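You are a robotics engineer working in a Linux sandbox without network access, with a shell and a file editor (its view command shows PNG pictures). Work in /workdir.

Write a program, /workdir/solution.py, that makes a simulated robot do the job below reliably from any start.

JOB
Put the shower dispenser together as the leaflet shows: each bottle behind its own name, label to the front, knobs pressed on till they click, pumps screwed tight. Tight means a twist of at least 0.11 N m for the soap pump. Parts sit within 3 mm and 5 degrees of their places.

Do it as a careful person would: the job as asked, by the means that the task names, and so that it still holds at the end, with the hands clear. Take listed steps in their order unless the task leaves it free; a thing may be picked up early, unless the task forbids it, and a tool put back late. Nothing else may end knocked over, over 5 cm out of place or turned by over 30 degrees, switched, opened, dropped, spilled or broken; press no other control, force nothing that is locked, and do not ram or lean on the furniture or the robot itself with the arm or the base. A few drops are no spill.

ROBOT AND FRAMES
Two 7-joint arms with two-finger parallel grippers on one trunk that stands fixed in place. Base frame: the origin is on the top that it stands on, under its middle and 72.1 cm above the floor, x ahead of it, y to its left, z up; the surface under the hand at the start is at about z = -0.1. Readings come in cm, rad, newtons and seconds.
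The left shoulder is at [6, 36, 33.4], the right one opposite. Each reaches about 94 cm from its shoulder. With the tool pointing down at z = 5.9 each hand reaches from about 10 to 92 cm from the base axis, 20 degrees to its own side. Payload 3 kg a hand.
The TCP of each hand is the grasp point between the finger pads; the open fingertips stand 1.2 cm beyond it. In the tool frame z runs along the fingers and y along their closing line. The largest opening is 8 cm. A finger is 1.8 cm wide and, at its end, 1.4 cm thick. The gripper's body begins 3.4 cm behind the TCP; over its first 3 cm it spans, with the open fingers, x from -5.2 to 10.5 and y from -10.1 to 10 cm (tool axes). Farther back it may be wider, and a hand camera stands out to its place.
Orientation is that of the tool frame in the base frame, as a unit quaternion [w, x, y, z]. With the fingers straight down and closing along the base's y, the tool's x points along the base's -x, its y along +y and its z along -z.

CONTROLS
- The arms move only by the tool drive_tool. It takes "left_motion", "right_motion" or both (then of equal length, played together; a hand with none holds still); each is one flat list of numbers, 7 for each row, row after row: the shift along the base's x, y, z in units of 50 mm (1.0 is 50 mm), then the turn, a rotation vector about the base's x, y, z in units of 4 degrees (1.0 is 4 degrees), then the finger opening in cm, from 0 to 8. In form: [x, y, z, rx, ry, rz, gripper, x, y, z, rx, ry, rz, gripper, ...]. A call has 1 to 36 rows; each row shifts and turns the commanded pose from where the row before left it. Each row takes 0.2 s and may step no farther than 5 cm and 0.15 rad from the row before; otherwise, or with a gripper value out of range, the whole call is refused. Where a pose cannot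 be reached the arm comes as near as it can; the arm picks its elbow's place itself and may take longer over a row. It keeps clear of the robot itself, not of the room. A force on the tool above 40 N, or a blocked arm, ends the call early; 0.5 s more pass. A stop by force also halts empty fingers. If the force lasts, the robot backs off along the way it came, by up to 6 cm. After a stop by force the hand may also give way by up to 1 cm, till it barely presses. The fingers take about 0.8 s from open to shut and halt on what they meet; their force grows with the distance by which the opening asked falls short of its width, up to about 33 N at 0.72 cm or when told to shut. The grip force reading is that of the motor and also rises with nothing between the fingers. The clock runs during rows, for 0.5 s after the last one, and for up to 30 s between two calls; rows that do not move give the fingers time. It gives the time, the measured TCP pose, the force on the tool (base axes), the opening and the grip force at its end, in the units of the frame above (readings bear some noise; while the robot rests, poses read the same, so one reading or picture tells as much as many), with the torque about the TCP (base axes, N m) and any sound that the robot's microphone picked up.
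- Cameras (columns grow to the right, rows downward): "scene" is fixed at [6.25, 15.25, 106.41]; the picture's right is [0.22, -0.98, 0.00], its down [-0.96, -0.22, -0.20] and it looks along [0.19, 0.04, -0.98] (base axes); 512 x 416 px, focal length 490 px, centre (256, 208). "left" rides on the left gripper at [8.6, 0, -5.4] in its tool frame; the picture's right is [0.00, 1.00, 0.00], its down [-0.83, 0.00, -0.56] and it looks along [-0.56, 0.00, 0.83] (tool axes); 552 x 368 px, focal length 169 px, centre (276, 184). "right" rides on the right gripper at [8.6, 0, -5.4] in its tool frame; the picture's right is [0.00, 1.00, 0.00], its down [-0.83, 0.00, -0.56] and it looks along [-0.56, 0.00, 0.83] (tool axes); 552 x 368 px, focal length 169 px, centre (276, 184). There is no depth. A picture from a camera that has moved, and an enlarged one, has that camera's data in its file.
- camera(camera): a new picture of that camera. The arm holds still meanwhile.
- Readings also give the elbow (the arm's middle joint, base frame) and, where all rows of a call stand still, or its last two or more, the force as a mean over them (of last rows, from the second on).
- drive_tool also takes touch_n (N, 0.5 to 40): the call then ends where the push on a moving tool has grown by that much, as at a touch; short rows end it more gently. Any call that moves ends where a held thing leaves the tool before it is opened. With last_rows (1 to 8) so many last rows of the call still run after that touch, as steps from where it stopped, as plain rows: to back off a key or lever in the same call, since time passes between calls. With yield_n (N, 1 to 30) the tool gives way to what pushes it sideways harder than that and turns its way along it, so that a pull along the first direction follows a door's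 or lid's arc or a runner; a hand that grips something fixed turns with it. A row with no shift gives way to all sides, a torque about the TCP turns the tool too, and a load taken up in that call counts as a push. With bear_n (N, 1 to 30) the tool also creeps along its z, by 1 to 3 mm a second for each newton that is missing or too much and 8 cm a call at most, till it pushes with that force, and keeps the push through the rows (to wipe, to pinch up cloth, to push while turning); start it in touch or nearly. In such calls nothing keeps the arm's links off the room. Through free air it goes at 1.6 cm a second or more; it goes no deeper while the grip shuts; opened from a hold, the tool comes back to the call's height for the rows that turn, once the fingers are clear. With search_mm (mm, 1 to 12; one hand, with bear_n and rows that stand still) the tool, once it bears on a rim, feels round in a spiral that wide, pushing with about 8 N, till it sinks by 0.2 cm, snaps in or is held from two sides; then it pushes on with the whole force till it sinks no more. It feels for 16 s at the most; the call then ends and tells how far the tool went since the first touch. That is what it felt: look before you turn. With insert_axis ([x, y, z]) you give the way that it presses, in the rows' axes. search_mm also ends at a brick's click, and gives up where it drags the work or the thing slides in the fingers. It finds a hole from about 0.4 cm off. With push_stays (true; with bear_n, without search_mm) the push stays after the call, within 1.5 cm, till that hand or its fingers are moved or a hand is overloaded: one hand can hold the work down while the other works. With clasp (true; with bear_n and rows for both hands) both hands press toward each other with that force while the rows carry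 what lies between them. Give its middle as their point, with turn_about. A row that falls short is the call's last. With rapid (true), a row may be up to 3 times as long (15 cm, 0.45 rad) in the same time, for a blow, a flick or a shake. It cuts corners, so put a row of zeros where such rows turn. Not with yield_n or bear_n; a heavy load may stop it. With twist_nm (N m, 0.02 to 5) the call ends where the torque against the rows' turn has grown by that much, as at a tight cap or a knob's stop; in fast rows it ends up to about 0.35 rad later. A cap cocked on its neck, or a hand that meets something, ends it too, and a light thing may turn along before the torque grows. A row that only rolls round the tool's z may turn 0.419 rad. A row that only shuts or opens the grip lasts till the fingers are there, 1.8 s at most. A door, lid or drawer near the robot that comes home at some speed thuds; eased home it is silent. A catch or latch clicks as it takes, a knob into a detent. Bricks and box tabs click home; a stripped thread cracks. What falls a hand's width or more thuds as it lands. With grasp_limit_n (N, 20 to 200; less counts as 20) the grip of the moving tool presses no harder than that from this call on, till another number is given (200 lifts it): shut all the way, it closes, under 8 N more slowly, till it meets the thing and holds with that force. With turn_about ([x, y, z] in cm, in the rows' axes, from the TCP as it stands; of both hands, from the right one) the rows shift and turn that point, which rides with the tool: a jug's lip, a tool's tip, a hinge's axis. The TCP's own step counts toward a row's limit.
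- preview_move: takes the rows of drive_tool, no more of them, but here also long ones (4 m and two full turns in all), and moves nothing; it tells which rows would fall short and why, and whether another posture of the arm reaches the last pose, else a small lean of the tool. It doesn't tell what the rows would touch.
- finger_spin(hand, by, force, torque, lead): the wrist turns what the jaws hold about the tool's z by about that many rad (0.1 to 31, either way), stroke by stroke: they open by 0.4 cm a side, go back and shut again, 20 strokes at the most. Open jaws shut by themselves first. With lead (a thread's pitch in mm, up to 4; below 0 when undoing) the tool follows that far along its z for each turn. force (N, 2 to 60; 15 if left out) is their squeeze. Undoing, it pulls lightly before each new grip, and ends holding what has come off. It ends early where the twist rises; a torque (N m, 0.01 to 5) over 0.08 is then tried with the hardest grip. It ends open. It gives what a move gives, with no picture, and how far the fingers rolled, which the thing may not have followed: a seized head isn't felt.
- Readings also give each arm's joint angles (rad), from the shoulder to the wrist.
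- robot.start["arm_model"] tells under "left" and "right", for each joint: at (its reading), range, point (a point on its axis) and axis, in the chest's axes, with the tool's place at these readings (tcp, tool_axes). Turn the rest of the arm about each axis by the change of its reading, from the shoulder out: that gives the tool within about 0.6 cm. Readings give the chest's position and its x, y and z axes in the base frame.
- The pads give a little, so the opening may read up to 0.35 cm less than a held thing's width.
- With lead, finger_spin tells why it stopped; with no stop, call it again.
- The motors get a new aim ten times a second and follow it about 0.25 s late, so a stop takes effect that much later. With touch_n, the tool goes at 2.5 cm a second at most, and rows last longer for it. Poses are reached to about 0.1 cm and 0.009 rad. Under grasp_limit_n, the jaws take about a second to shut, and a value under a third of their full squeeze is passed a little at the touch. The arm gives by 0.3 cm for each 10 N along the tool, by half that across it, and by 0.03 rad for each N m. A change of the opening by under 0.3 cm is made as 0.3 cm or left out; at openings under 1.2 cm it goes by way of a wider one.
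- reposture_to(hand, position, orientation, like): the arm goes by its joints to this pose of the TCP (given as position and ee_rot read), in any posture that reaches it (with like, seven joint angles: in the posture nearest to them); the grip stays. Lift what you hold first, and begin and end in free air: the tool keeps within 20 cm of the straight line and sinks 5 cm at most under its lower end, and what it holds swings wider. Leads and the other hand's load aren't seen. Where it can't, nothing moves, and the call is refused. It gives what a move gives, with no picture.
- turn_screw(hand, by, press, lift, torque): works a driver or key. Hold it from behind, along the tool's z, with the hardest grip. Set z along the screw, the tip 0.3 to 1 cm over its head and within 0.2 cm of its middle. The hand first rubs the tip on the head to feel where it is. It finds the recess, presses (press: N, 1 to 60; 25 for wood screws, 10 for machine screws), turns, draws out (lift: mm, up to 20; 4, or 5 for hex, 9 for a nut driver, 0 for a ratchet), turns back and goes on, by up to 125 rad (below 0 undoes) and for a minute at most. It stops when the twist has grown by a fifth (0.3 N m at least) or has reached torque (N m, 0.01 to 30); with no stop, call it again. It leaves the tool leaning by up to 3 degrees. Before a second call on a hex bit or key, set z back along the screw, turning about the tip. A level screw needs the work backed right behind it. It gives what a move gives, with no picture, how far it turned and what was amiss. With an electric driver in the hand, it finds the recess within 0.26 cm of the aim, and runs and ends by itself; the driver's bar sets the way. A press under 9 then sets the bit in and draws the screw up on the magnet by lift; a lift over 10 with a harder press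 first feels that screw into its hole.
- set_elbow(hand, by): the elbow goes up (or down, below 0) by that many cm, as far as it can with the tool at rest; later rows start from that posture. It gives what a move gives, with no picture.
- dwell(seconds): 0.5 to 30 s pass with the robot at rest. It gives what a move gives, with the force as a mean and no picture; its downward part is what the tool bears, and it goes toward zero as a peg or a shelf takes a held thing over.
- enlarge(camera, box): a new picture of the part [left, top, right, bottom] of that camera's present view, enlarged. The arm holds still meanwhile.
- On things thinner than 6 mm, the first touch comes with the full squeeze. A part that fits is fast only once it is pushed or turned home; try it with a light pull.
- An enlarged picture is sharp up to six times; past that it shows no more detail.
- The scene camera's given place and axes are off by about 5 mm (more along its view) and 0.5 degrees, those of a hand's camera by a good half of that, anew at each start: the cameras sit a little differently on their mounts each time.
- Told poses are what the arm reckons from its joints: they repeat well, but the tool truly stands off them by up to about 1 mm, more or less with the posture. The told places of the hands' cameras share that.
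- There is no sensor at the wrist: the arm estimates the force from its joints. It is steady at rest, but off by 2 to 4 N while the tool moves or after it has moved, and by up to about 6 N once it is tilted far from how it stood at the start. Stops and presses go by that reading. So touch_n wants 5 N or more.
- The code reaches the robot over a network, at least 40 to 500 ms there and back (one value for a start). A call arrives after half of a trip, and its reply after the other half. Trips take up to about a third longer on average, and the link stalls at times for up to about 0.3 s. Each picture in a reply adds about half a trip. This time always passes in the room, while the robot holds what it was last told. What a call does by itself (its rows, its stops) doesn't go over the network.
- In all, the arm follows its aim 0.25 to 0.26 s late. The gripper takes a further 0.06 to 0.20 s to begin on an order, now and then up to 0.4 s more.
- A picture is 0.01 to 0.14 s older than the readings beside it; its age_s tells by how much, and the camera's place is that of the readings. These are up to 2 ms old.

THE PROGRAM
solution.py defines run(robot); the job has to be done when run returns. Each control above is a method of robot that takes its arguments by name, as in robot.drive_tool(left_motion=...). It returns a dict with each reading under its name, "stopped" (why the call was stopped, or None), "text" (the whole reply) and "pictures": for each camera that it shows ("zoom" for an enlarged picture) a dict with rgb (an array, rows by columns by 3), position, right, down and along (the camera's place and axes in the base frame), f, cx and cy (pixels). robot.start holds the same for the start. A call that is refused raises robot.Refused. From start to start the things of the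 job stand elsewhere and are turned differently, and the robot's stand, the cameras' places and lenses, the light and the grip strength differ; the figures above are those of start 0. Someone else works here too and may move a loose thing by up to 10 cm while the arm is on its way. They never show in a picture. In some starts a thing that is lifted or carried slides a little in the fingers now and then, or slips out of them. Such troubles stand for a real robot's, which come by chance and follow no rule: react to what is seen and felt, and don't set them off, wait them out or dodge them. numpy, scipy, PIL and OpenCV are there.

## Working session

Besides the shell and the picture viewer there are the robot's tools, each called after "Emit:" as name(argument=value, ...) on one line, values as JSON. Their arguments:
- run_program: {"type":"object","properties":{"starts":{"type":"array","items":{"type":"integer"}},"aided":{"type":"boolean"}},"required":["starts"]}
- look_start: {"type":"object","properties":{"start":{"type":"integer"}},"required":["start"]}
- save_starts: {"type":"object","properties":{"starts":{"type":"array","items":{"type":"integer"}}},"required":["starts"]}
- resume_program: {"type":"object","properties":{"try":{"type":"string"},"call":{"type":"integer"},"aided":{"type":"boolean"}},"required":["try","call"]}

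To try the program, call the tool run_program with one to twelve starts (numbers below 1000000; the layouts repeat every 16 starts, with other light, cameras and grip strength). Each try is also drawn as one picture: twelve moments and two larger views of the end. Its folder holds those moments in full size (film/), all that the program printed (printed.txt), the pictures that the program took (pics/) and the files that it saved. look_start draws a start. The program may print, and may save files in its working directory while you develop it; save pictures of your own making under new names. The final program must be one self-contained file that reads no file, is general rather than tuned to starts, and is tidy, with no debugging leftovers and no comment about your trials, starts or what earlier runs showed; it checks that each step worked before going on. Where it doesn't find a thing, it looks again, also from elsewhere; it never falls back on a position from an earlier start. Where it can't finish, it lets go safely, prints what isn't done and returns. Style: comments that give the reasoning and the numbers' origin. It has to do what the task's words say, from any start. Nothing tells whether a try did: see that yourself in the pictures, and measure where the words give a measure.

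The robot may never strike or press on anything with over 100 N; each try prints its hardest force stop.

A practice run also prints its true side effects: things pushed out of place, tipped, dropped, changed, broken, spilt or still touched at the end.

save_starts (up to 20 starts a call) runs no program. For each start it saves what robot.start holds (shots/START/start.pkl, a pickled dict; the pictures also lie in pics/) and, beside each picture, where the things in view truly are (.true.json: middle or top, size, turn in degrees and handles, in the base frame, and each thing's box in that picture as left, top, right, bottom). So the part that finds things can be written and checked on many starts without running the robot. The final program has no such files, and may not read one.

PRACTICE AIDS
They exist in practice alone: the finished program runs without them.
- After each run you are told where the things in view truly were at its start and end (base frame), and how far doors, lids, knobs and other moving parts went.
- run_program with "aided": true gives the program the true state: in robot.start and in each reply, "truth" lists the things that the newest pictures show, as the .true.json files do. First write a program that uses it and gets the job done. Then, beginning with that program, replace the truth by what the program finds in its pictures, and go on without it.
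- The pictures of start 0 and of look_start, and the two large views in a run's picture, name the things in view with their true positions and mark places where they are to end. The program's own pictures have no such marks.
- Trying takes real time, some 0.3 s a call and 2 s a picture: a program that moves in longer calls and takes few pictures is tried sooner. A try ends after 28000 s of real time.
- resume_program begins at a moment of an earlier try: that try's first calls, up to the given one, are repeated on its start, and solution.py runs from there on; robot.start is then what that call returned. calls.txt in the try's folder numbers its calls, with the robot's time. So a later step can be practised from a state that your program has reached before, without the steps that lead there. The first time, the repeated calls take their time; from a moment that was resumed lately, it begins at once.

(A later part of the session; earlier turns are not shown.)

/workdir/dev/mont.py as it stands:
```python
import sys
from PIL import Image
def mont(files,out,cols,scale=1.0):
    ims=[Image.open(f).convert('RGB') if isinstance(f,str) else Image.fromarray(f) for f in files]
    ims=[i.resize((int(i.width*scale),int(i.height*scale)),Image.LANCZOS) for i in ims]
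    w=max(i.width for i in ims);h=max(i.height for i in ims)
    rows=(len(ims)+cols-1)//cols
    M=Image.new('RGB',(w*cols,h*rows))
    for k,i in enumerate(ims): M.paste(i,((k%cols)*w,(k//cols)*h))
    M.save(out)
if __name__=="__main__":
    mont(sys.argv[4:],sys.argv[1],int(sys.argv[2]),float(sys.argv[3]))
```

Emit:
run_program(starts=[1,4,5,6,7,9,10,11,14,15,16,19], aided=true)

```text
start 1: the program ran to its end; ended at 229 s after 134 calls; force stops 0; side effects: none; picture: runs/028_start1/film.png
truly, at the start (base frame, cm): dispenser caddy middle [37.7, 24.5, 5.5], turned -68.0 degrees; drip dish middle [22.1, 9.9, 0.3], turned -81.0 degrees; shampoo bottle middle [20.1, 53.1, 5.5], turned -82.0 degrees; conditioner bottle middle [27.5, 64.0, 5.5], turned -132.0 degrees; body wash bottle middle [29.6, 42.9, 5.5], turned -104.0 degrees; locking bar middle [38.9, 53.1, 0.8], turned -91.0 degrees; lock knob middle [34.8, 7.3, 0.5], turned -99.0 degrees; lock knob middle [29.6, 5.3, 0.5], turned -114.0 degrees; soap pump middle [38.3, 3.1, 6.8], turned -91.0 degrees; soap pump middle [38.2, -3.9, 6.8], turned -91.0 degrees; soap pump middle [38.1, -10.9, 6.8], turned -91.0 degrees; leaflet middle [59.4, 28.4, 12.8], turned -89.0 degrees
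truly, at the end (base frame, cm): dispenser caddy middle [37.7, 24.5, 5.5], turned -68.0 degrees; drip dish middle [35.2, 23.5, 1.1], turned -68.0 degrees; shampoo bottle middle [20.1, 53.1, 5.5], turned -82.0 degrees; conditioner bottle middle [27.5, 64.0, 5.5], turned -132.0 degrees; body wash bottle middle [29.6, 42.9, 5.5], turned -104.0 degrees; locking bar middle [38.9, 53.1, 0.8], turned -91.0 degrees; lock knob middle [34.8, 7.3, 0.5], turned -99.0 degrees; lock knob middle [29.6, 5.3, 0.5], turned -114.0 degrees; soap pump middle [38.3, 3.1, 6.8], turned -91.0 degrees; soap pump middle [38.2, -3.9, 6.8], turned -91.0 degrees; soap pump middle [38.1, -10.9, 6.8], turned -91.0 degrees
drip dish: the drip dish does not look properly seated
drip dish: the drip dish does not look properly seated
drip dish: the drip dish is not where it was
drip dish: the drip dish is out of reach
drip dish: the drip dish is out of reach
drip dish: the drip dish is out of reach
drip dish: the drip dish is out of reach
drip dish: the drip dish is out of reach
drip dish: the drip dish is out of reach
drip dish: the drip dish is out of reach
drip dish: the drip dish is out of reach
drip dish: the drip dish is out of reach
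Not done: drip dish, shampoo bottle, conditioner bottle, body wash bottle, locking bar, first knob, second knob, first pump, secon

start 4: the program ran to its end; ended at 286 s after 178 calls; force stops 0; side effects: none; picture: runs/028_start4/film.png
truly, at the start (base frame, cm): dispenser caddy middle [39.7, -20.9, 6.0], turned -63.0 degrees; drip dish middle [21.3, -45.5, 0.7], turned -73.0 degrees; shampoo bottle middle [31.1, 10.2, 5.9], turned -77.0 degrees; conditioner bottle middle [19.7, 11.1, 5.9], turned -118.0 degrees; body wash bottle middle [22.7, -3.3, 5.9], turned -79.0 degrees; locking bar middle [44.3, 10.0, 1.3], turned -96.0 degrees; lock knob middle [23.1, -30.2, 1.0], turned -125.0 degrees; lock knob middle [29.9, -47.1, 1.0], turned -107.0 degrees; soap pump middle [39.5, -40.5, 7.2], turned -95.0 degrees; soap pump middle [38.8, -47.5, 7.2], turned -95.0 degrees; soap pump middle [38.2, -54.5, 7.2], turned -95.0 degrees; leaflet middle [63.5, -32.3, 13.2], turned -95.0 degrees
truly, at the end (base frame, cm): dispenser caddy middle [39.7, -20.9, 6.0], turned -63.0 degrees; drip dish middle [37.3, -22.1, 1.5], turned 117.0 degrees; shampoo bottle middle [31.1, 10.2, 5.9], turned -77.0 degrees; conditioner bottle middle [19.7, 11.1, 5.9], turned -118.0 degrees; body wash bottle middle [22.7, -3.3, 5.9], turned -79.0 degrees; locking bar middle [44.3, 10.0, 1.3], turned -96.0 degrees; lock knob middle [23.1, -30.2, 1.0], turned -125.0 degrees; lock knob middle [29.9, -47.1, 1.0], turned -107.0 degrees; soap pump middle [39.5, -40.5, 7.2], turned -95.0 degrees; soap pump middle [38.8, -47.5, 7.2], turned -95.0 degrees; soap pump middle [38.2, -54.5, 7.2], turned -95.0 degrees; leaflet middle [63.5, -32.3, 13.2], turned -95.0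 degrees
drip dish: the drip dish cannot be brought to its place as it is held
drip dish: the drip dish cannot be brought to its place as it is held
drip dish: the drip dish cannot be brought to its place as it is held
drip dish: the drip dish does not look properly seated
drip dish: the drip dish does not look properly seated
drip dish: the drip dish is not where it was
drip dish: the drip dish is out of reach
drip dish: the drip dish is out of reach
drip dish: the drip dish is out of reach
drip dish: the drip dish is out of reach
drip dish: the drip dish is out of reach
Not done: drip dish, shampoo bottle, conditioner bottle, body wash bottle, locking bar, first knob, second knob, first pump, secon

start 5: the program did not end by itself; ended at 62 s after 42 calls; force stops 0; side effects: none; picture: runs/028_start5/film.png
truly, at the start (base frame, cm): dispenser caddy middle [29.7, -21.5, 5.9], turned -74.0 degrees; drip dish middle [20.1, -53.7, 0.6], turned -96.0 degrees; shampoo bottle middle [14.5, -3.4, 5.8], turned -66.0 degrees; conditioner bottle middle [20.9, 10.4, 5.8], turned -86.0 degrees; body wash bottle middle [15.5, -12.6, 5.8], turned -84.0 degrees; locking bar middle [37.3, 5.4, 1.2], turned -93.0 degrees; lock knob middle [31.0, -39.0, 0.9], turned -97.0 degrees; soap pump middle [34.7, -44.5, 7.1], turned -93.0 degrees; soap pump middle [34.3, -51.5, 7.1], turned -93.0 degrees; soap pump middle [34.0, -58.5, 7.1], turned -93.0 degrees; leaflet middle [52.8, -14.6, 13.1], turned -92.0 degrees
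truly, at the end (base frame, cm): dispenser caddy middle [29.7, -21.5, 5.9], turned -74.0 degrees; drip dish middle [20.1, -53.7, 0.6], turned -96.0 degrees; shampoo bottle middle [14.5, -3.4, 5.8], turned -66.0 degrees; conditioner bottle middle [20.9, 10.4, 5.8], turned -86.0 degrees; body wash bottle middle [15.5, -12.6, 5.8], turned -84.0 degrees; locking bar middle [37.3, 5.4, 1.2], turned -93.0 degrees; lock knob middle [31.0, -39.0, 0.9], turned -97.0 degrees; soap pump middle [34.7, -44.5, 7.1], turned -93.0 degrees; soap pump middle [34.3, -51.5, 7.1], turned -93.0 degrees; soap pump middle [34.0, -58.5, 7.1], turned -93.0 degrees; leaflet middle [52.8, -14.6, 13.1], turned -92.0 degrees

start 6: the program ran to its end; ended at 315 s after 175 calls; force stops 0; side effects: none; picture: runs/028_start6/film.png
truly, at the start (base frame, cm): dispenser caddy middle [36.9, -14.2, 5.8], turned -105.0 degrees; drip dish middle [24.1, -42.4, 0.5], turned -68.0 degrees; shampoo bottle middle [17.1, 12.4, 5.7], turned -72.0 degrees; conditioner bottle middle [31.4, 14.9, 5.7], turned -136.0 degrees; body wash bottle middle [19.5, 1.8, 5.7], turned -119.0 degrees; locking bar middle [39.6, 14.7, 1.1], turned -90.0 degrees; lock knob middle [34.0, -33.8, 0.8], turned -70.0 degrees; lock knob middle [33.2, -40.7, 0.8], turned -122.0 degrees; soap pump middle [39.9, -35.3, 7.0], turned -90.0 degrees; soap pump middle [39.9, -42.3, 7.0], turned -90.0 degrees; soap pump middle [40.0, -49.3, 7.0], turned -90.0 degrees; leaflet middle [60.9, -15.6, 13.1], turned -81.0 degrees
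truly, at the end (base frame, cm): dispenser caddy middle [36.9, -14.3, 5.8], turned -105.0 degrees; drip dish middle [34.2, -13.6, 1.3], turned 75.0 degrees; shampoo bottle middle [17.1, 12.4, 5.7], turned -72.0 degrees; conditioner bottle middle [31.4, 14.9, 5.7], turned -136.0 degrees; body wash bottle middle [19.5, 1.8, 5.7], turned -119.0 degrees; locking bar middle [39.6, 14.7, 1.1], turned -90.0 degrees; lock knob middle [34.0, -33.8, 0.8], turned -70.0 degrees; lock knob middle [33.2, -40.7, 0.8], turned -122.0 degrees; soap pump middle [39.9, -35.3, 7.0], turned -90.0 degrees; soap pump middle [39.9, -42.3, 7.0], turned -90.0 degrees
drip dish: the drip dish slipped out of the fingers
drip dish: the drip dish slipped out of the fingers
drip dish: the drip dish does not look properly seated
drip dish: the drip dish does not look properly seated
drip dish: the drip dish is not where it was
drip dish: the drip dish is out of reach
drip dish: the drip dish is out of reach
drip dish: the drip dish is out of reach
drip dish: the drip dish is out of reach
drip dish: the drip dish is out of reach
drip dish: the drip dish is out of reach
drip dish: the drip dish is out of reach
Not done: drip dish, shampoo bottle, conditioner bottle, body wash bottle, locking bar, first knob, second knob, first pump, secon

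start 7: the program ran to its end; ended at 370 s after 177 calls; force stops 0; side effects: none; picture: runs/028_start7/film.png
truly, at the start (base frame, cm): dispenser caddy middle [33.5, -24.8, 5.2], turned -98.0 degrees; drip dish middle [17.9, -46.3, -0.1], turned -94.0 degrees; shampoo bottle middle [18.1, 6.4, 5.1], turned -72.0 degrees; conditioner bottle middle [14.1, 15.3, 5.1], turned -76.0 degrees; body wash bottle middle [13.9, -10.7, 5.1], turned -60.0 degrees; locking bar middle [36.3, 6.3, 0.5], turned -92.0 degrees; lock knob middle [28.1, -43.2, 0.2], turned -92.0 degrees; lock knob middle [24.5, -52.4, 0.2], turned -115.0 degrees; soap pump middle [34.6, -43.7, 6.4], turned -92.0 degrees; soap pump middle [34.4, -50.7, 6.4], turned -92.0 degrees; soap pump middle [34.2, -57.7, 6.4], turned -92.0 degrees; leaflet middle [58.3, -19.9, 12.4], turned -97.0 degrees
truly, at the end (base frame, cm): dispenser caddy middle [33.5, -24.8, 5.2], turned -98.0 degrees; drip dish middle [30.8, -24.5, 0.7], turned -98.0 degrees; shampoo bottle middle [17.6, 10.2, 4.9], turned -64.0 degrees; conditioner bottle middle [13.2, 17.0, 5.1], turned -80.0 degrees; body wash bottle middle [13.9, -10.7, 5.1], turned -60.0 degrees; locking bar middle [36.3, 6.3, 0.5], turned -92.0 degrees; lock knob middle [28.1, -43.2, 0.2], turned -92.0 degrees; lock knob middle [24.5, -52.4, 0.2], turned -115.0 degrees; soap pump middle [34.6, -43.7, 6.4], turned -92.0 degrees; soap pump middle [34.4, -50.7, 6.4], turned -92.0 degrees; soap pump middle [34.2, -57.7, 6.4], turned -92.0 degrees
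drip dish: the drip dish cannot be brought to its place as it is held
shampoo bottle: the shampoo bottle slipped out of the fingers
shampoo bottle: the shampoo bottle is out of reach
shampoo bottle: the shampoo bottle is out of reach
shampoo bottle: the shampoo bottle is out of reach
shampoo bottle: the shampoo bottle is out of reach
shampoo bottle: the shampoo bottle is out of reach
shampoo bottle: the shampoo bottle is out of reach
shampoo bottle: the shampoo bottle is out of reach
shampoo bottle: the shampoo bottle is out of reach
shampoo bottle: the shampoo bottle is out of reach
shampoo bottle: the shampoo bottle is out of reach
shampoo bottle: the shampoo bottle is out of reach
Not done: shampoo bottle, conditioner bottle, body wash bottle, locking bar, first knob, second knob, first pump, second pump, thi

start 9: the program ran to its end; ended at 573 s after 274 calls; force stops 0; side effects: none; picture: runs/028_start9/film.png
truly, at the start (base frame, cm): dispenser caddy middle [26.9, -14.1, 5.6], turned -53.0 degrees; drip dish middle [33.3, -41.6, 0.3], turned -73.0 degrees; shampoo bottle middle [6.1, 9.6, 5.5], turned -8.0 degrees; conditioner bottle middle [-3.8, 19.7, 5.5], turned -77.0 degrees; body wash bottle middle [5.6, -10.1, 5.5], turned -34.0 degrees; locking bar middle [12.8, 15.5, 0.9], turned -42.0 degrees; lock knob middle [42.9, -26.8, 0.6], turned -42.0 degrees; lock knob middle [43.8, -34.7, 0.6], turned -44.0 degrees; soap pump middle [46.3, -21.3, 6.8], turned -47.0 degrees; soap pump middle [51.0, -26.5, 6.8], turned -47.0 degrees; soap pump middle [55.8, -31.6, 6.8], turned -47.0 degrees; leaflet middle [44.0, 5.2, 12.9], turned -50.0 degrees
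truly, at the end (base frame, cm): dispenser caddy middle [26.9, -14.1, 5.6], turned -53.0 degrees; drip dish middle [24.8, -15.9, 1.4], turned -53.0 degrees; shampoo bottle middle [6.1, 9.6, 5.5], turned -8.0 degrees; conditioner bottle middle [-3.8, 19.7, 5.5], turned -77.0 degrees; body wash bottle middle [5.6, -10.1, 5.5], turned -34.0 degrees; locking bar middle [12.8, 15.5, 0.9], turned -42.0 degrees; lock knob middle [42.9, -26.8, 0.6], turned -42.0 degrees; lock knob middle [43.8, -34.7, 0.6], turned -44.0 degrees; soap pump middle [46.3, -21.3, 6.8], turned -47.0 degrees; soap pump middle [51.0, -26.5, 6.8], turned -47.0 degrees; soap pump middle [55.8, -31.6, 6.8], turned -47.0 degrees
drip dish: the drip dish is not where it was
drip dish: the drip dish is not where it was
drip dish: the drip dish is not where it was
drip dish: the drip dish cannot be brought to its place as it is held
drip dish: the drip dish cannot be brought to its place as it is held
drip dish: the drip dish cannot be brought to its place as it is held
drip dish: the drip dish does not look properly seated
drip dish: the drip dish does not look properly seated
drip dish: the drip dish is not where it was
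drip dish: the drip dish is nowhere to be seen
drip dish: the drip dish is nowhere to be seen
drip dish: the drip dish is nowhere to be seen
Not done: drip dish, shampoo bottle, conditioner bottle, body wash bottle, locking bar, first knob, second knob, first pump, secon

start 10: the program ran to its end; ended at 379 s after 199 calls; force stops 0; side effects: none; picture: runs/028_start10/film.png
truly, at the start (base frame, cm): dispenser caddy middle [39.2, -21.3, 5.2], turned -67.0 degrees; drip dish middle [17.7, -44.0, 0.0], turned -101.0 degrees; shampoo bottle middle [19.3, 9.8, 5.2], turned -54.0 degrees; conditioner bottle middle [34.0, 10.6, 5.2], turned -116.0 degrees; body wash bottle middle [22.4, -10.3, 5.2], turned -109.0 degrees; locking bar middle [42.4, 10.1, 0.5], turned -95.0 degrees; lock knob middle [32.0, -37.0, 0.2], turned -69.0 degrees; lock knob middle [28.5, -45.1, 0.2], turned -115.0 degrees; soap pump middle [37.3, -40.4, 6.5], turned -96.0 degrees; soap pump middle [36.6, -47.3, 6.5], turned -96.0 degrees; soap pump middle [35.9, -54.3, 6.5], turned -96.0 degrees; leaflet middle [61.9, -19.2, 12.5], turned -96.0 degrees
truly, at the end (base frame, cm): dispenser caddy middle [39.2, -21.3, 5.2], turned -67.0 degrees; drip dish middle [36.7, -22.4, 0.8], turned 113.0 degrees; shampoo bottle middle [19.3, 9.8, 5.2], turned -54.0 degrees; conditioner bottle middle [34.0, 10.6, 5.2], turned -116.0 degrees; body wash bottle middle [22.4, -10.3, 5.2], turned -109.0 degrees; locking bar middle [42.4, 10.1, 0.5], turned -95.0 degrees; lock knob middle [32.0, -37.0, 0.2], turned -69.0 degrees; lock knob middle [28.5, -45.1, 0.2], turned -116.0 degrees; soap pump middle [37.3, -40.4, 6.5], turned -96.0 degrees; soap pump middle [36.6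, -47.3, 6.5], turned -96.0 degrees; soap pump middle [35.9, -54.3, 6.5], turned -96.0 degrees; leaflet middle [61.9, -19.2, 12.5], turned -96.0 degrees
drip dish: the drip dish slipped out of the fingers
drip dish: the drip dish is not where it was
drip dish: the drip dish is not where it was
drip dish: the drip dish slipped out of the fingers
drip dish: the drip dish is not where it was
drip dish: the drip dish is not where it was
drip dish: the drip dish does not look properly seated
drip dish: the drip dish does not look properly seated
drip dish: the drip dish is not where it was
drip dish: the drip dish is out of reach
drip dish: the drip dish is out of reach
drip dish: the drip dish is out of reach
Not done: drip dish, shampoo bottle, conditioner bottle, body wash bottle, locking bar, first knob, second knob, first pump, secon

start 11: the program ran to its end; ended at 298 s after 174 calls; force stops 0; side effects: none; picture: runs/028_start11/film.png
truly, at the start (base frame, cm): dispenser caddy middle [35.6, -16.7, 5.9], turned -96.0 degrees; drip dish middle [18.8, -31.8, 0.6], turned -110.0 degrees; shampoo bottle middle [20.5, -1.0, 5.8], turned -90.0 degrees; conditioner bottle middle [34.8, 9.1, 5.8], turned -86.0 degrees; body wash bottle middle [28.0, 1.5, 5.8], turned -79.0 degrees; locking bar middle [43.1, 9.4, 1.2], turned -93.0 degrees; lock knob middle [28.3, -39.8, 0.9], turned -87.0 degrees; lock knob middle [26.5, -48.6, 0.9], turned -60.0 degrees; soap pump middle [40.8, -40.6, 7.1], turned -93.0 degrees; soap pump middle [40.4, -47.6, 7.1], turned -93.0 degrees; soap pump middle [40.1, -54.6, 7.1], turned -93.0 degrees; leaflet middle [56.0, -23.5, 13.1], turned -93.0 degrees
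truly, at the end (base frame, cm): dispenser caddy middle [35.6, -16.7, 5.9], turned -96.0 degrees; drip dish middle [32.8, -16.4, 1.4], turned 84.0 degrees; shampoo bottle middle [20.5, -1.0, 5.8], turned -90.0 degrees; conditioner bottle middle [34.8, 9.1, 5.8], turned -86.0 degrees; body wash bottle middle [28.0, 1.5, 5.8], turned -79.0 degrees; locking bar middle [43.1, 9.4, 1.2], turned -93.0 degrees; lock knob middle [28.3, -39.8, 0.9], turned -87.0 degrees; lock knob middle [26.5, -48.6, 0.9], turned -60.0 degrees; soap pump middle [40.8, -40.6, 7.1], turned -93.0 degrees; soap pump middle [40.4, -47.6, 7.1], turned -93.0 degrees; soap pump middle [40.1, -54.6, 7.1], turned -93.0 degrees; leaflet middle [55.9, -24.6, 13.1], turned -93.0 degrees
drip dish: the drip dish does not look properly seated
drip dish: the drip dish does not look properly seated
drip dish: the drip dish is not where it was
drip dish: the drip dish is out of reach
drip dish: the drip dish is out of reach
drip dish: the drip dish is not where it was
drip dish: the drip dish is out of reach
drip dish: the drip dish is out of reach
drip dish: the drip dish is out of reach
drip dish: the drip dish is out of reach
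drip dish: the drip dish is out of reach
Not done: drip dish, shampoo bottle, conditioner bottle, body wash bottle, locking bar, first knob, second knob, first pump, secon

start 14: the program ran to its end; ended at 224 s after 124 calls; force stops 0; side effects: none; picture: runs/028_start14/film.png
truly, at the start (base frame, cm): dispenser caddy middle [30.4, -16.5, 5.2], turned -78.0 degrees; drip dish middle [24.1, -45.7, -0.1], turned -69.0 degrees; shampoo bottle middle [12.2, 6.1, 5.1], turned -87.0 degrees; conditioner bottle middle [24.3, 13.7, 5.1], turned -66.0 degrees; body wash bottle middle [13.9, -4.0, 5.1], turned -85.0 degrees; locking bar middle [37.1, 14.1, 0.5], turned -80.0 degrees; lock knob middle [30.3, -32.2, 0.2], turned -77.0 degrees; lock knob middle [34.7, -49.1, 0.2], turned -88.0 degrees; soap pump middle [41.5, -36.6, 6.4], turned -85.0 degrees; soap pump middle [42.2, -43.6, 6.4], turned -85.0 degrees; soap pump middle [42.8, -50.6, 6.4], turned -85.0 degrees; leaflet middle [60.3, -3.1, 12.4], turned -90.0 degrees
truly, at the end (base frame, cm): dispenser caddy middle [30.4, -16.5, 5.2], turned -78.0 degrees; drip dish middle [27.6, -17.1, 0.7], turned 102.0 degrees; shampoo bottle middle [12.2, 6.1, 5.1], turned -87.0 degrees; conditioner bottle middle [24.3, 13.7, 5.1], turned -66.0 degrees; body wash bottle middle [13.9, -4.0, 5.1], turned -85.0 degrees; locking bar middle [37.1, 14.1, 0.5], turned -80.0 degrees; lock knob middle [30.3, -32.2, 0.2], turned -77.0 degrees; lock knob middle [34.7, -49.1, 0.2], turned -88.0 degrees; soap pump middle [41.5, -36.6, 6.4], turned -85.0 degrees; soap pump middle [42.2, -43.6, 6.4], turned -85.0 degrees; soap pump middle [42.8, -50.6, 6.4], turned -85.0 degrees
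drip dish: the drip dish does not look properly seated
drip dish: the drip dish does not look properly seated
drip dish: the drip dish is not where it was
drip dish: the drip dish is out of reach
drip dish: the drip dish is out of reach
drip dish: the drip dish is out of reach
drip dish: the drip dish is out of reach
drip dish: the drip dish is out of reach
drip dish: the drip dish is out of reach
drip dish: the drip dish is out of reach
drip dish: the drip dish is out of reach
drip dish: the drip dish is out of reach
Not done: drip dish, shampoo bottle, conditioner bottle, body wash bottle, locking bar, first knob, second knob, first pump, secon

start 15: the program ran to its end; ended at 1001 s after 591 calls; force stops 0; side effects: none; picture: runs/028_start15/film.png
truly, at the start (base frame, cm): dispenser caddy middle [42.8, -18.6, 5.2], turned -58.0 degrees; drip dish middle [23.1, -40.3, 0.0], turned -88.0 degrees; shampoo bottle middle [13.4, -1.0, 5.2], turned -42.0 degrees; conditioner bottle middle [21.4, 11.2, 5.2], turned -82.0 degrees; body wash bottle middle [17.6, -14.1, 5.2], turned -54.0 degrees; locking bar middle [39.0, 8.3, 0.5], turned -84.0 degrees; lock knob middle [35.7, -43.6, 0.2], turned -74.0 degrees; lock knob middle [39.5, -53.0, 0.2], turned -96.0 degrees; soap pump middle [44.4, -41.4, 6.5], turned -84.0 degrees; soap pump middle [45.2, -48.4, 6.5], turned -84.0 degrees; soap pump middle [45.9, -55.3, 6.5], turned -84.0 degrees; leaflet middle [66.3, -21.1, 12.5], turned -83.0 degrees
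truly, at the end (base frame, cm): dispenser caddy middle [42.8, -18.6, 5.2], turned -58.0 degrees; drip dish middle [40.3, -20.1, 0.8], turned 122.0 degrees; shampoo bottle middle [41.1, -11.7, 6.0], turned -60.0 degrees; conditioner bottle middle [44.7, -17.4, 6.0], turned -60.0 degrees; body wash bottle middle [48.3, -23.2, 6.0], turned -59.0 degrees; locking bar middle [44.7, -17.4, 9.4], turned -58.0 degrees; lock knob middle [39.0, -8.3, 10.9], turned 19.0 degrees; lock knob middle [50.4, -26.6, 10.9], turned 53.0 degrees; soap pump middle [43.8, -17.9, 8.0], turned -61.0 degrees; soap pump middle [47.4, -23.7, 8.0], turned -60.0 degrees; soap pump middle [40.2, -12.2, 8.0], turned -60.0 degrees; leaflet middle [66.3, -21.1, 12.5], turned -83.0 degrees
drip dish: the drip dish did not go down into its place
drip dish: the drip dish does not look properly seated
third pump: the third pump is not where it was
The dispenser is put together.

start 16: the program ran to its end; ended at 252 s after 128 calls; force stops 0; side effects: none; picture: runs/028_start16/film.png
truly, at the start (base frame, cm): dispenser caddy middle [39.4, 28.3, 5.4], turned -102.0 degrees; drip dish middle [16.3, 7.1, 0.2], turned -77.0 degrees; shampoo bottle middle [28.1, 55.7, 5.4], turned -43.0 degrees; conditioner bottle middle [14.3, 57.1, 5.4], turned -129.0 degrees; body wash bottle middle [28.8, 44.9, 5.4], turned -89.0 degrees; locking bar middle [37.1, 56.2, 0.7], turned -84.0 degrees; lock knob middle [23.1, 6.1, 0.4], turned -102.0 degrees; lock knob middle [36.1, -1.5, 0.4], turned -98.0 degrees; soap pump middle [41.9, 6.4, 6.7], turned -84.0 degrees; soap pump middle [42.6, -0.5, 6.7], turned -84.0 degrees; soap pump middle [43.3, -7.5, 6.7], turned -84.0 degrees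; leaflet middle [59.0, 33.9, 12.7], turned -85.0 degrees
truly, at the end (base frame, cm): dispenser caddy middle [39.4, 28.3, 5.4], turned -102.0 degrees; drip dish middle [36.7, 28.9, 1.0], turned 78.0 degrees; shampoo bottle middle [28.1, 55.7, 5.4], turned -43.0 degrees; conditioner bottle middle [14.3, 57.1, 5.4], turned -129.0 degrees; body wash bottle middle [28.8, 44.9, 5.4], turned -89.0 degrees; locking bar middle [37.1, 56.2, 0.7], turned -84.0 degrees; lock knob middle [23.1, 6.1, 0.4], turned -102.0 degrees; lock knob middle [36.1, -1.5, 0.4], turned -98.0 degrees; soap pump middle [41.9, 6.4, 6.7], turned -84.0 degrees; soap pump middle [42.6, -0.5, 6.7], turned -84.0 degrees; soap pump middle [43.3, -7.5, 6.7], turned -84.0 degrees; leaflet middle [59.0, 33.9, 12.7], turned -85.0 degrees
drip dish: the drip dish does not look properly seated
drip dish: the drip dish does not look properly seated
drip dish: the drip dish is not where it was
drip dish: the drip dish is out of reach
drip dish: the drip dish is out of reach
drip dish: the drip dish is out of reach
drip dish: the drip dish is out of reach
drip dish: the drip dish is out of reach
drip dish: the drip dish is out of reach
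drip dish: the drip dish is out of reach
drip dish: the drip dish is out of reach
drip dish: the drip dish is out of reach
Not done: drip dish, shampoo bottle, conditioner bottle, body wash bottle, locking bar, first knob, second knob, first pump, secon

start 19: the program ran to its end; ended at 195 s after 134 calls; force stops 0; side effects: none; picture: runs/028_start19/film.png
truly, at the start (base frame, cm): dispenser caddy middle [39.1, -25.3, 5.3], turned -94.0 degrees; drip dish middle [23.6, -50.3, 0.0], turned -57.0 degrees; shampoo bottle middle [16.3, -5.7, 5.2], turned -69.0 degrees; conditioner bottle middle [30.5, 14.1, 5.2], turned -106.0 degrees; body wash bottle middle [29.0, -2.4, 5.2], turned -113.0 degrees; locking bar middle [41.3, 6.2, 0.6], turned -87.0 degrees; lock knob middle [33.4, -46.5, 0.3], turned -102.0 degrees; lock knob middle [34.2, -55.7, 0.3], turned -62.0 degrees; soap pump middle [42.8, -44.4, 6.5], turned -89.0 degrees; soap pump middle [42.9, -51.4, 6.5], turned -89.0 degrees; soap pump middle [43.1, -58.4, 6.5], turned -89.0 degrees; leaflet middle [63.2, -15.7, 12.5], turned -80.0 degrees
truly, at the end (base frame, cm): dispenser caddy middle [39.2, -25.3, 5.3], turned -94.0 degrees; drip dish middle [36.4, -25.1, 0.8], turned 86.0 degrees; shampoo bottle middle [16.3, -5.7, 5.2], turned -69.0 degrees; conditioner bottle middle [30.5, 14.1, 5.2], turned -106.0 degrees; body wash bottle middle [29.0, -2.4, 5.2], turned -113.0 degrees; locking bar middle [41.3, 6.2, 0.6], turned -87.0 degrees; lock knob middle [33.4, -46.5, 0.3], turned -102.0 degrees; lock knob middle [34.2, -55.7, 0.3], turned -62.0 degrees; soap pump middle [42.8, -44.4, 6.5], turned -89.0 degrees; soap pump middle [42.9, -51.4, 6.5], turned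 -89.0 degrees; soap pump middle [43.1, -58.4, 6.5], turned -89.0 degrees; leaflet middle [63.2, -15.7, 12.5], turned -80.0 degrees
drip dish: the drip dish does not look properly seated
drip dish: the drip dish does not look properly seated
drip dish: the drip dish is not where it was
drip dish: the drip dish is out of reach
drip dish: the drip dish is out of reach
drip dish: the drip dish is out of reach
drip dish: the drip dish is out of reach
drip dish: the drip dish is out of reach
drip dish: the drip dish is out of reach
drip dish: the drip dish is out of reach
drip dish: the drip dish is out of reach
drip dish: the drip dish is out of reach
Not done: drip dish, shampoo bottle, conditioner bottle, body wash bottle, locking bar, first knob, second knob, first pump, secon
```

```bash
cd /workdir; grep -h " seat " runs/028_start*/log.txt | head -50; tail -20 runs/028_start5/printed.txt; ls runs/028_start19 | head -50
```

```text
   seat drip dish [-0.28 0.25 0.81 yaw -1.6 tilt 5.5] 0.71
   seat drip dish [-0.17 0.05 0.49 yaw 1.0 tilt 5.7] 0.67
   seat drip dish [0.03 -0.11 0.40 yaw -1.2 tilt 4.5] 0.61
   seat drip dish [0.18 -0.06 0.52 yaw 0.1 tilt 5.0] 0.63
   seat drip dish [-0.02 -0.13 0.65 yaw 1.1 tilt 4.1] 0.69
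   seat drip dish [-0.02 -0.15 0.66 yaw 1.1 tilt 4.2] 0.7
   seat drip dish [-0.14 -0.17 0.81 yaw 1.2 tilt 4.6] 0.67
   seat drip dish [-0.13 -0.16 0.80 yaw 1.2 tilt 4.6] 0.68
   seat drip dish [-0.03 -0.27 0.71 yaw -1.1 tilt 5.1] 0.66
   seat drip dish [-0.07 -0.12 -0.03 yaw -0.1 tilt 0.8] 0.68
   seat shampoo bottle [0.08 -0.01 -0.08 yaw -0.3 tilt 0.4] 0.82
   seat conditioner bottle [0.04 0.02 0.02 yaw 0.8 tilt 0.2] 0.78
   seat body wash bottle [0.01 -0.00 -0.09 yaw -0.0 tilt 0.1] 0.82
   seat locking bar [0.00 0.00 -0.00 yaw -0.2 tilt 0.5] 0.82
   seat first knob [-0.09 -0.07 0.06 yaw -0.0 tilt 0.0] 0.78
   seat second knob [-0.13 0.05 0.17 yaw 0.0 tilt 0.4] 0.82
   seat first pump [0.04 0.06 -0.16 yaw -0.5 tilt 0.3] 0.76
   seat second pump [0.01 0.04 -0.18 yaw 0.2 tilt 0.2] 0.75
   seat third pump [0.03 0.06 -0.14 yaw -0.8 tilt 0.2] 0.75
   seat drip dish [0.02 -0.14 0.69 yaw -1.2 tilt 4.4] 0.71
   seat drip dish [0.14 -0.12 0.59 yaw 1.4 tilt 5.3] 0.65
   seat drip dish [-0.13 -0.15 0.73 yaw 1.2 tilt 4.4] 0.68
   seat drip dish [-0.14 -0.14 0.72 yaw 1.1 tilt 4.3] 0.68
   seat drip dish [0.00 -0.14 0.71 yaw 1.0 tilt 4.1] 0.73
   seat drip dish [0.01 -0.13 0.70 yaw 1.1 tilt 4.1] 0.73
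   seat drip dish [0.05 -0.14 0.68 yaw -1.3 tilt 4.7] 0.68
   seat drip dish [-0.03 -0.15 0.66 yaw 0.9 tilt 4.4] 0.66
   seat drip dish [-0.00 0.05 0.02 yaw 0.2 tilt 0.5] 0.74
   seat drip dish [-0.10 0.12 0.72 yaw 0.7 tilt 2.5] 0.68
   seat drip dish [-0.11 0.12 0.71 yaw 0.8 tilt 2.5] 0.69
cal.pkl
calls.txt
ck_0.pkl
ck_t134.pkl
ck_t80.pkl
ck_t85.pkl
ck_t94.pkl
film
film.png
log.txt
pics
printed.txt
solution.py
survey.pkl
trace.txt
v001_pick.jpg
v002_grip.jpg
v003_caddy.jpg
v004_grip.jpg
v005_caddy.jpg
v006_seat.jpg
v007_caddy.jpg
v008_seat.jpg
v009_pick.jpg
```

```bash
cd /workdir && cat src/70_eyes.py src/30_edges.py
```

```text
# ---------------------------------------------------------------------------
# Looking
# ---------------------------------------------------------------------------

MOUNT_SPREAD = [0.4] * 3 + [0.006] * 3      # how far a hand camera sits off its given place (cm, rad)
POSTURE_SPREAD = [0.03] * 3 + [0.0007] * 3  # how far the told pose errs from one posture to the next


class Eyes:
    """Takes pictures, calibrates the hand cameras, and finds and measures things."""

    def __init__(self, body):
        self.body, self.room, self.robot = body, body.room, body.robot
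        self.mount_error = {camera: np.zeros(6) for camera in (*HANDS, "scene")}

    def view(self, picture, camera):
        body = self.body
        view = View(picture, camera, self.mount_error[camera], body.opening(camera) if camera in HANDS else None)
        view.colours = Colours(view.rgb)
        # A hand camera sees its own hand from so near that balls are no use for that.
        balls = [body.arms[hand].balls(body.joints(hand)) if hand == camera else body.balls(hand) for hand in HANDS]
        view.robot = robot_pixels(view, body.fixed, (np.vstack([centres[0] for centres, _ in balls]),
                                                     np.hstack([radii for _, radii in balls])))
        return view

    def wide(self, camera):
        self.body.settle()
        return self.view(self.robot.camera(camera=camera)["pictures"][camera], camera)

    def close(self, hand, points, spare=1.0):
        """An enlarged picture from the hand's camera that takes in these points, and spare cm round them."""
        self.body.settle()
        start = self.robot.start["pictures"][hand]
        size = np.array(start["rgb"].shape[1::-1])
        seen = apply(inverse(self.body.tool(hand) @ MOUNT @ nudge(self.mount_error[hand])), points)
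        depth = np.maximum(seen[:, 2:], 2)
        low, high = (np.clip(end((seen[:, :2] + side * spare) / depth * start["f"], 0) + size / 2, 0, size)
                     for end, side in ((np.min, -1), (np.max, 1)))
        extent = np.ceil(size * np.clip(np.max((high - low) / size), 1 / 6, 1))     # sharp up to six times
        corner = np.clip(np.round((low + high - extent) / 2), 0, size - extent)
        reply = self.robot.enlarge(camera=hand, box=[int(v) for v in (*corner, *(corner + extent))])
        return self.view(reply["pictures"]["zoom"], hand)

    def stand_over(self, hand, spot, heights, yaws, pitches=(0.0, 0.3), behind=(0.0, 0.35)):
        """Bring the hand's camera over a spot, or a share of its height behind it. False if it can't."""
        poses = []
        for height, yaw, pitch, back in itertools.product(heights, yaws, pitches, behind):
            eye = shift(*spot[:2], self.room.level + height) @ spin(z=yaw) @ shift(x=-back * height)
            poses.append(frame(eye[:3, 3]) @ pointing_down(yaw, pitch) @ frame(-MOUNT[:3, 3]))
        body = self.body
        poses, blocks = np.array(poses), body.surroundings()
        poses = poses[body.travel_slack(poses, body.travel_balls(hand), blocks) > 0]
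        costs, joints = body.follow(hand, poses[:, None], blocks)
        for k in np.argsort(costs)[:3]:
            if np.isfinite(costs[k]):
                try:
                    body.travel(hand, joints[k, 0])
                    return True
                except NoWay:
                    continue
        return False

    # -- calibration ------------------------------------------------------------

    def find_fingers(self, hand, views):
        """A first calibration: shift the camera until the fingers' edges lie on those that all views share."""
        view = views[0]
        slopes = [np.dstack([cv2.Sobel(v.smooth(0.8), -1, *order) for order in ((1, 0), (0, 1))]) for v in views]
        shared = np.mean([np.tanh(2 * np.linalg.norm(slope, axis=2)) for slope in slopes], 0)
        dark = np.mean([v.colours["dark"] for v in views], 0)
        edges, pads = [], []
        for shape, pose in view.fingers():
            to_camera = inverse(view.told) @ pose
            edges.append(apply(to_camera, shape.points[shape.edges_from(inverse(to_camera)[:3, 3])[::3]]))
            pad = shape.solids[0]
            pads.append(apply(to_camera, pad.mean(0) + 0.7 * (pad - pad.mean(0))))
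        trials = np.array(list(itertools.product(np.arange(-1.2, 1.21, 0.1), repeat=3)))
        score = sum(sample(image, view.pixels(np.vstack(points) - trials[:, None])).mean(1)
                    for image, points in ((shared, edges), (0.5 * dark, pads)))
        self.mount_error[hand][:3] = trials[score.argmax()]

    def finger_views(self, hand):
        pad = apply(shift(y=self.body.opening(hand) / 2), FINGER.solids[0])
        return [self.close(hand, apply(self.body.tool(hand), pad * (1, side, 1)), 1.2) for side in (1, -1)]

    def calibrate(self, finger_views, thing, views):
        """Fit both cameras' mounts, and the table's height, to the fingers and to one thing seen from all round."""
        def camera(view, x, posture=0):
            first = 6 * HANDS.index(view.camera)
            return inverse(view.told @ nudge(x[first:first + 6] + posture))

        sightings = [Sighting(view, shape, lambda x, v=view, p=pose: camera(v, x) @ p, weight=0.3)
                     for view in finger_views for shape, pose in view.fingers()]
        sightings += [Sighting(view, thing.shape, screens=self.room.placed([thing]),
                               locate=lambda x, v=view, k=18 + 6 * k: camera(v, x, x[k:k + 6]) @ thing.pose @ nudge(x[12:18]))
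                      for k, view in enumerate(views)]
        spread = 2 * MOUNT_SPREAD + [2, 2, 1, 0.001, 0.001, 0.2] + len(views) * POSTURE_SPREAD
        x = np.zeros(len(spread))
        x[:12] = np.hstack([self.mount_error[hand] for hand in HANDS])
        x = fit(sightings[:-len(views)], spread[:12] + [0] * (len(x) - 12), (0.25, 0.1), x)
        x = fit(sightings[-len(views):], [0] * 12 + spread[12:18] + [0] * (len(x) - 18), (1.6, 0.8, 0.4), x)
        x = fit(sightings, spread, (0.2, 0, 0), x)
        for k, hand in enumerate(HANDS):
            self.mount_error[hand][:] = x[6 * k:6 * k + 6]
        support = [sighting.support(x) for sighting in sightings[-len(views):]]
        thing.pose = thing.pose @ nudge(x[12:18])
        return min(support)

    # -- finding and measuring ----------------------------------------------------

    def judge(self, thing, pose, views, hidden):
        """Mean likeness over the views that show that place; one glimpse of it counts for little."""
        scores, shares = np.array([likeness(view, thing, pose, mask) for view, mask in zip(views, hidden)]).T
        return float(scores @ shares ** 2 / (np.sum(shares ** 2) + 0.15))

    def hidden(self, view, thing):
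        return view.robot | covered(view, self.room.placed([thing, *thing.bearers]))

    def search(self, thing, views, rests=None):
        """The best (score, pose) for the thing in these pictures, leaving out what known things explain."""
        hidden = [self.hidden(view, thing) for view in views]
        if thing.colour == "dark":
            plates = [(PLATE, pose) for shape, pose in self.body.fixed if shape is FOOT]
            hidden = [mask | covered(view, plates) for view, mask in zip(views, hidden)]
        top = [(Shape([box(2 - TABLE_DEEP, -1.5, 1.5 - self.room.width / 2, self.room.width / 2 - 1.5, -1, 0)], 99),
                self.room.table)]
        hidden = [mask | ~covered(view, top) for view, mask in zip(views, hidden)]
        headings = heading(self.room.table) + rad(np.arange(-130, -49, 4)) if thing.shape is LEAFLET else None
        found = []
        for rest in rests or thing.rests[:1]:
            for view, mask in zip(views, hidden):
                for _, pose in distinct(search_view(view, thing, rest, self.room.level, mask, headings), 4):
                    found.append((self.judge(thing, pose, views, hidden), pose))
        # Most likely it is still where it was. That counts most for the dish, which looks the same a rib further on.
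        trials = [(1.0, pose, (1.5, 0.7, 0)) for _, pose in distinct(found, 5)]
        trials += [(1.12 if thing.shape is DISH else 1.03, thing.pose, (0.6, 0.2, 0))] * (thing.pose is not None)
        best = (0.0, None)
        for favour, pose, reaches in trials:
            pose, support = self.measure(thing, pose, views, reaches=reaches)
            score = favour * self.judge(thing, pose, views, hidden) * (0.6 + 0.5 * support)
            best = max(best, (score, pose), key=lambda entry: entry[0])
        return best

    def measure(self, thing, pose, views, spread=(2, 2, 0.02, 0, 0, 0.3), reaches=(0.8, 0.3, 0), axes=None, riders=()):
        """Refine a pose on the pictures' edges: (pose, share of edges found).

        spread is in the frame axes. riders are things that sit on this one and move with it."""
        axes = frame(pose[:3, 3]) if axes is None else axes
        sightings = []
        for member, place in [(thing, pose), *((rider, rider.pose) for rider in riders)]:
            sightings += [Sighting(view, member.shape,
                                   lambda x, v=view, local=inverse(axes) @ place: inverse(v.pose) @ axes @ nudge(x) @ local,
                                   self.room.placed([member]), 0.05 if view.camera == "scene" else 1.0) for view in views]
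        x = fit(sightings, spread, reaches)
        support = [sighting.support(x) for sighting in sightings]
        counts = [len(sighting.points) * sighting.weight + 1e-6 for sighting in sightings]
        return axes @ nudge(x) @ inverse(axes) @ pose, float(np.average(support, weights=counts))


# ---------------------------------------------------------------------------
# Pictures, and fitting shapes to their edges
# ---------------------------------------------------------------------------

# The hand camera's given place in the tool frame (columns: right, down, along).
MOUNT = frame((8.62, 0.02, -5.355), Rotation.from_matrix(
    [[-0.0016, -0.8268, -0.5625], [1.0, -0.0016, -0.0005], [-0.0005, -0.5625, 0.8268]]).as_matrix())


class View:
    """A picture with its camera. mount_error is that camera's live calibration (6 numbers)."""

    def __init__(self, picture, camera, mount_error, opening=None):
        self.rgb = np.ascontiguousarray(picture["rgb"][..., :3], np.uint8)
        self.f = picture["f"]
        self.centre = np.array([picture["cx"], picture["cy"]]) - 0.5      # as array indices
        self.size = np.array(self.rgb.shape[1::-1])
        axes = np.array([picture["right"], picture["down"], picture["along"]], float).T
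        self.told = frame(picture["position"], Rotation.from_matrix(axes).as_matrix())
        self.camera, self.mount_error, self.opening = camera, mount_error, opening
        self.tool = self.told @ inverse(MOUNT)
        self._smooth = {}

    @property
    def pose(self):
        return self.told @ nudge(self.mount_error)

    def pixels(self, in_camera):
        return in_camera[..., :2] / np.maximum(in_camera[..., 2:], 0.1) * self.f + self.centre

    def project(self, points):
        return self.pixels(apply(inverse(self.pose), points))

    def contains(self, pixels, margin=2):
        return np.all((pixels >= margin) & (pixels <= self.size - 1 - margin), -1)

    def rays(self, pixels):
        flat = (np.asarray(pixels, float) - self.centre) / self.f
        return np.concatenate([flat, np.ones_like(flat[..., :1])], -1) @ self.pose[:3, :3].T

    def on_level(self, pixels, z):
        """Where the sight lines of these pixels meet a level plane."""
        rays, eye = self.rays(pixels), self.pose[:3, 3]
        return eye + rays * (z - eye[2]) / np.minimum(rays[..., 2:], -1e-3)

    def smooth(self, blur):
        """Log colours, so that an edge is as strong in shade as in light."""
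        if blur not in self._smooth:
            self._smooth[blur] = cv2.GaussianBlur(np.log(self.rgb + np.float32(40)), (0, 0), blur)
        return self._smooth[blur]

    def fingers(self):
        half = shift(y=self.opening / 2)
        return [(FINGER, self.tool @ half), (FINGER, self.tool @ spin(z=np.pi) @ half)]

    def shows(self, points, screens=(), own_hand=True):
        """Which points are in the picture and behind none of the (shape, pose) screens."""
        shown = self.contains(self.project(points)) & (apply(inverse(self.pose), points)[:, 2] > 1)
        if self.opening is not None:
            screens = [*screens, (PALM, self.tool), *(self.fingers() if own_hand else [])]
        for shape, pose in screens:
            back = inverse(pose)
            shown[shown] = ~shape.hides(apply(back, self.pose[:3, 3]), apply(back, points[shown]), -0.06)
        return shown


def sample(image, pixels):
    grid = np.asarray(pixels, np.float32)
    flat = grid.reshape(-1, grid.shape[-2], 2)
    values = cv2.remap(image, flat, None, cv2.INTER_LINEAR, borderMode=cv2.BORDER_REPLICATE)
    return values.reshape(grid.shape[:-1] + image.shape[2:])


class Sighting:
    """One shape in one picture. locate(x) gives its pose in the camera for the unknowns x."""

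    STEPS = 9           # samples to each side of an expected edge
    FAINT = 0.035       # log colour change per sample at which an edge counts half

    def __init__(self, view, shape, locate, screens=(), weight=1.0):
        self.view, self.shape, self.locate, self.screens, self.weight = view, shape, locate, screens, weight

    def search(self, x, reach):
        """Collect the strongest colour edges within reach (cm) across each expected edge."""
        view, shape, pose = self.view, self.shape, self.locate(x)
        shown = shape.edges_from(inverse(pose)[:3, 3])
        shown = shown[view.shows(apply(view.pose @ pose, shape.points[shown]), self.screens, shape is not FINGER)]
        self.shown, self.points = shown, shape.points[shown]
        if not len(shown):
            return
        seen = apply(pose, self.points)
        self.start = view.pixels(seen)
        run = view.pixels(apply(pose, self.points + 0.01 * shape.tangents[shown])) - self.start
        self.px_per_cm = view.f / np.median(seen[:, 2])
        # An edge seen end on tells little.
        self.worth = shape.weights[shown] * np.minimum(1, np.linalg.norm(run, axis=1) / (0.01 * self.px_per_cm))
        along = unit(run)
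        self.across = along[:, ::-1] * (1, -1)
        self.step = float(np.clip(np.round(reach * self.px_per_cm / self.STEPS), 1, 12))
        offsets = np.arange(-self.STEPS - 2, self.STEPS + 3) * self.step
        line = self.start[:, None] + offsets[:, None] * self.across[:, None]
        image = view.smooth(0.3 + 0.5 * self.step)
        colours = np.mean([sample(image, line + k * self.step * along[:, None]) for k in (-2, -0.7, 0.7, 2)], 0)
        change = np.linalg.norm(colours[:, 2:] - colours[:, :-2], axis=2) / 2
        change *= view.contains(line[:, 1:-1], 1)
        before, here, after = change[:, :-2], change[:, 1:-1], change[:, 2:]
        peaks = np.where((here > before) & (here >= after), here, 0)
        places = offsets[2:-2] + self.step * (before - after) / np.minimum(2 * (before + after - 2 * here), -1e-9)
        best = np.argsort(-peaks, 1)[:, :4]
        peaks = np.take_along_axis(peaks, best, 1)
        self.found = np.where(peaks > 0, np.take_along_axis(places, best, 1), 0)
        # Faint edges count less, and so do those beside a much stronger one.
        self.strength = peaks ** 2 / (peaks ** 2 + self.FAINT ** 2) * peaks / (peaks[:, :1] + 1e-9)

    def moved(self, x):
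        return np.sum((self.view.pixels(apply(self.locate(x), self.points)) - self.start) * self.across, 1)

    def pull(self, now, width):
        """For each point: how far off its likely edge is (px), and how sure that match is."""
        gaps = self.found - now[:, None]
        match = self.strength * np.exp(-0.5 * (gaps / width) ** 2)
        total = match.sum(1)
        return (match * gaps).sum(1) / (total + 1e-9), total / (total + 0.15)

    def support(self, x):
        """The share of the expected edges that the picture really has."""
        self.search(x, 0)
        if len(self.points) < 8:
            return 0.0
        sure = self.pull(self.moved(x), max(1.0, 0.025 * self.px_per_cm))[1]
        return float(np.average(sure, weights=self.worth))


def fit(sightings, spread, reaches=(0.8, 0.3, 0.0), x=None):
    """Unknowns (prior: 0 +- spread) that lay the shapes on the edges, searched coarse to fine."""
    spread = np.asarray(spread, float)
    x = np.zeros(len(spread)) if x is None else x.copy()
    free = np.flatnonzero(spread > 0)
    for reach in reaches:
        linear = []
        for s in sightings:
            s.search(x, reach)
            if len(s.points):
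                slopes = [s.moved(x + 1e-4 * (np.arange(len(x)) == k)) / 1e-4 for k in free]
                linear.append((s, np.array(slopes).T))
        change = np.zeros(len(free))
        for width in (5, 4, 3, 2.5, 2, 1.5, 1.5) if reach else (3, 2, 1.5, 1.2, 1.2):
            normal = np.diag(spread[free] ** -2.0)
            slope = -normal @ (x[free] + change)
            for s, jacobian in linear:
                gap, sure = s.pull(jacobian @ change, width * s.step)
                # Neighbouring points err together, so each is trusted to two samples only.
                weight = s.weight * s.worth * sure / (2.0 * s.step) ** 2
                normal = normal + jacobian.T @ (jacobian * weight[:, None])
                slope = slope + jacobian.T @ (weight * gap)
            change += np.linalg.solve(normal, slope)
        x[free] += change
    return x
```

```bash
cd /workdir && python dev/mont.py /tmp/m.png 2 1 runs/028_start19/v004_grip.jpg runs/028_start19/v005_caddy.jpg runs/028_start19/v006_seat.jpg runs/028_start1/v0*_seat.jpg; tail -30 runs/028_start5/log.txt; tail -5 runs/028_start5/calls.txt; cat runs/028_start5/printed.txt
```

```text
cal 0.7555903695827808 {'left': array([ 0.01,  0.12, -0.13,  0.44, -0.24,  0.14]), 'right': array([-0.03,  0.17, -0.07,  0.06,  0.11, -0.17]), 'scene': array([0., 0., 0., 0., 0., 0.])} [29.71 -21.48 -0.05 yaw -73.6 tilt 0.0]
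names [[0.0, 0.0, 0.0], [0.0, 0.0, 0.0], [0.0, 0.0, 0.0]]
find shampoo bottle 0.66 [14.39 -3.45 -0.08 yaw 26.6 tilt 0.0]
   label shampoo bottle [0.94 0.97 0.   0.  ] [301.  24.   0.   0.] [-0.66 -0.06  0.    0.  ]
find conditioner bottle 0.78 [20.77 10.35 -0.06 yaw 7.0 tilt 0.0]
   label conditioner bottle [1. 0. 0. 0.] [264.   0.   0.   0.] [-0.66  0.    0.    0.  ]
find body wash bottle 0.68 [15.49 -12.62 -0.07 yaw 7.2 tilt 0.0]
   label body wash bottle [1. 1. 1. 0.] [117. 227.  22.   0.] [-0.29 -0.57 -0.05  0.  ]
find locking bar 0.61 [37.16 5.48 0.85 yaw 87.3 tilt 0.0]
find drip dish 0.58 [20.21 -53.90 -0.04 yaw 84.0 tilt 0.0]
find first pump 0.55 [35.33 -51.53 9.35 yaw -95.4 tilt 0.0]
find second pump 0.53 [35.03 -58.51 9.34 yaw -93.7 tilt 0.0]
find third pump 0.52 [35.68 -44.53 9.35 yaw -95.0 tilt 0.0]
find first knob 0.71 [31.01 -39.02 -0.04 yaw -0.3 tilt 0.0]
find second knob 0.68 [14.75 -46.62 -0.04 yaw -1.3 tilt 0.0]
names [[0.51, 0.0, 0.0], [0.0, 0.84, 0.0], [0.0, 0.0, 0.33]]
leaflet [52.88 -14.49 -0.00 yaw -91.7 tilt 0.0] 
caddy [29.71 -21.48 -0.05 yaw -73.6 tilt 0.0] 
rack [35.68 -51.46 -0.05 yaw 88.9 tilt 0.0] 
drip dish [20.21 -53.90 -0.04 yaw 84.0 tilt 0.0] True
shampoo bottle [14.39 -3.45 -0.08 yaw -153.4 tilt 0.0] False
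conditioner bottle [20.77 10.35 -0.06 yaw 97.0 tilt 0.0] False
body wash bottle [15.49 -12.62 -0.07 yaw -82.8 tilt 0.0] False
locking bar [37.16 5.48 0.85 yaw 87.3 tilt 0.0] True
first knob [31.01 -39.02 -0.04 yaw -0.3 tilt 0.0] True
second knob [14.75 -46.62 -0.04 yaw -1.3 tilt 0.0] True
first pump [35.33 -51.53 9.35 yaw -95.4 tilt 0.0] True
second pump [35.03 -58.51 9.34 yaw -93.7 tilt 0.0] True
third pump [35.68 -44.53 9.35 yaw -95.0 tilt 0.0] True
checkpoint 0 call 42
38 46.1 s camera
39 58.5 s reposture_to
40 60.8 s reposture_to
41 61.9 s dwell
42 61.9 s enlarge
```

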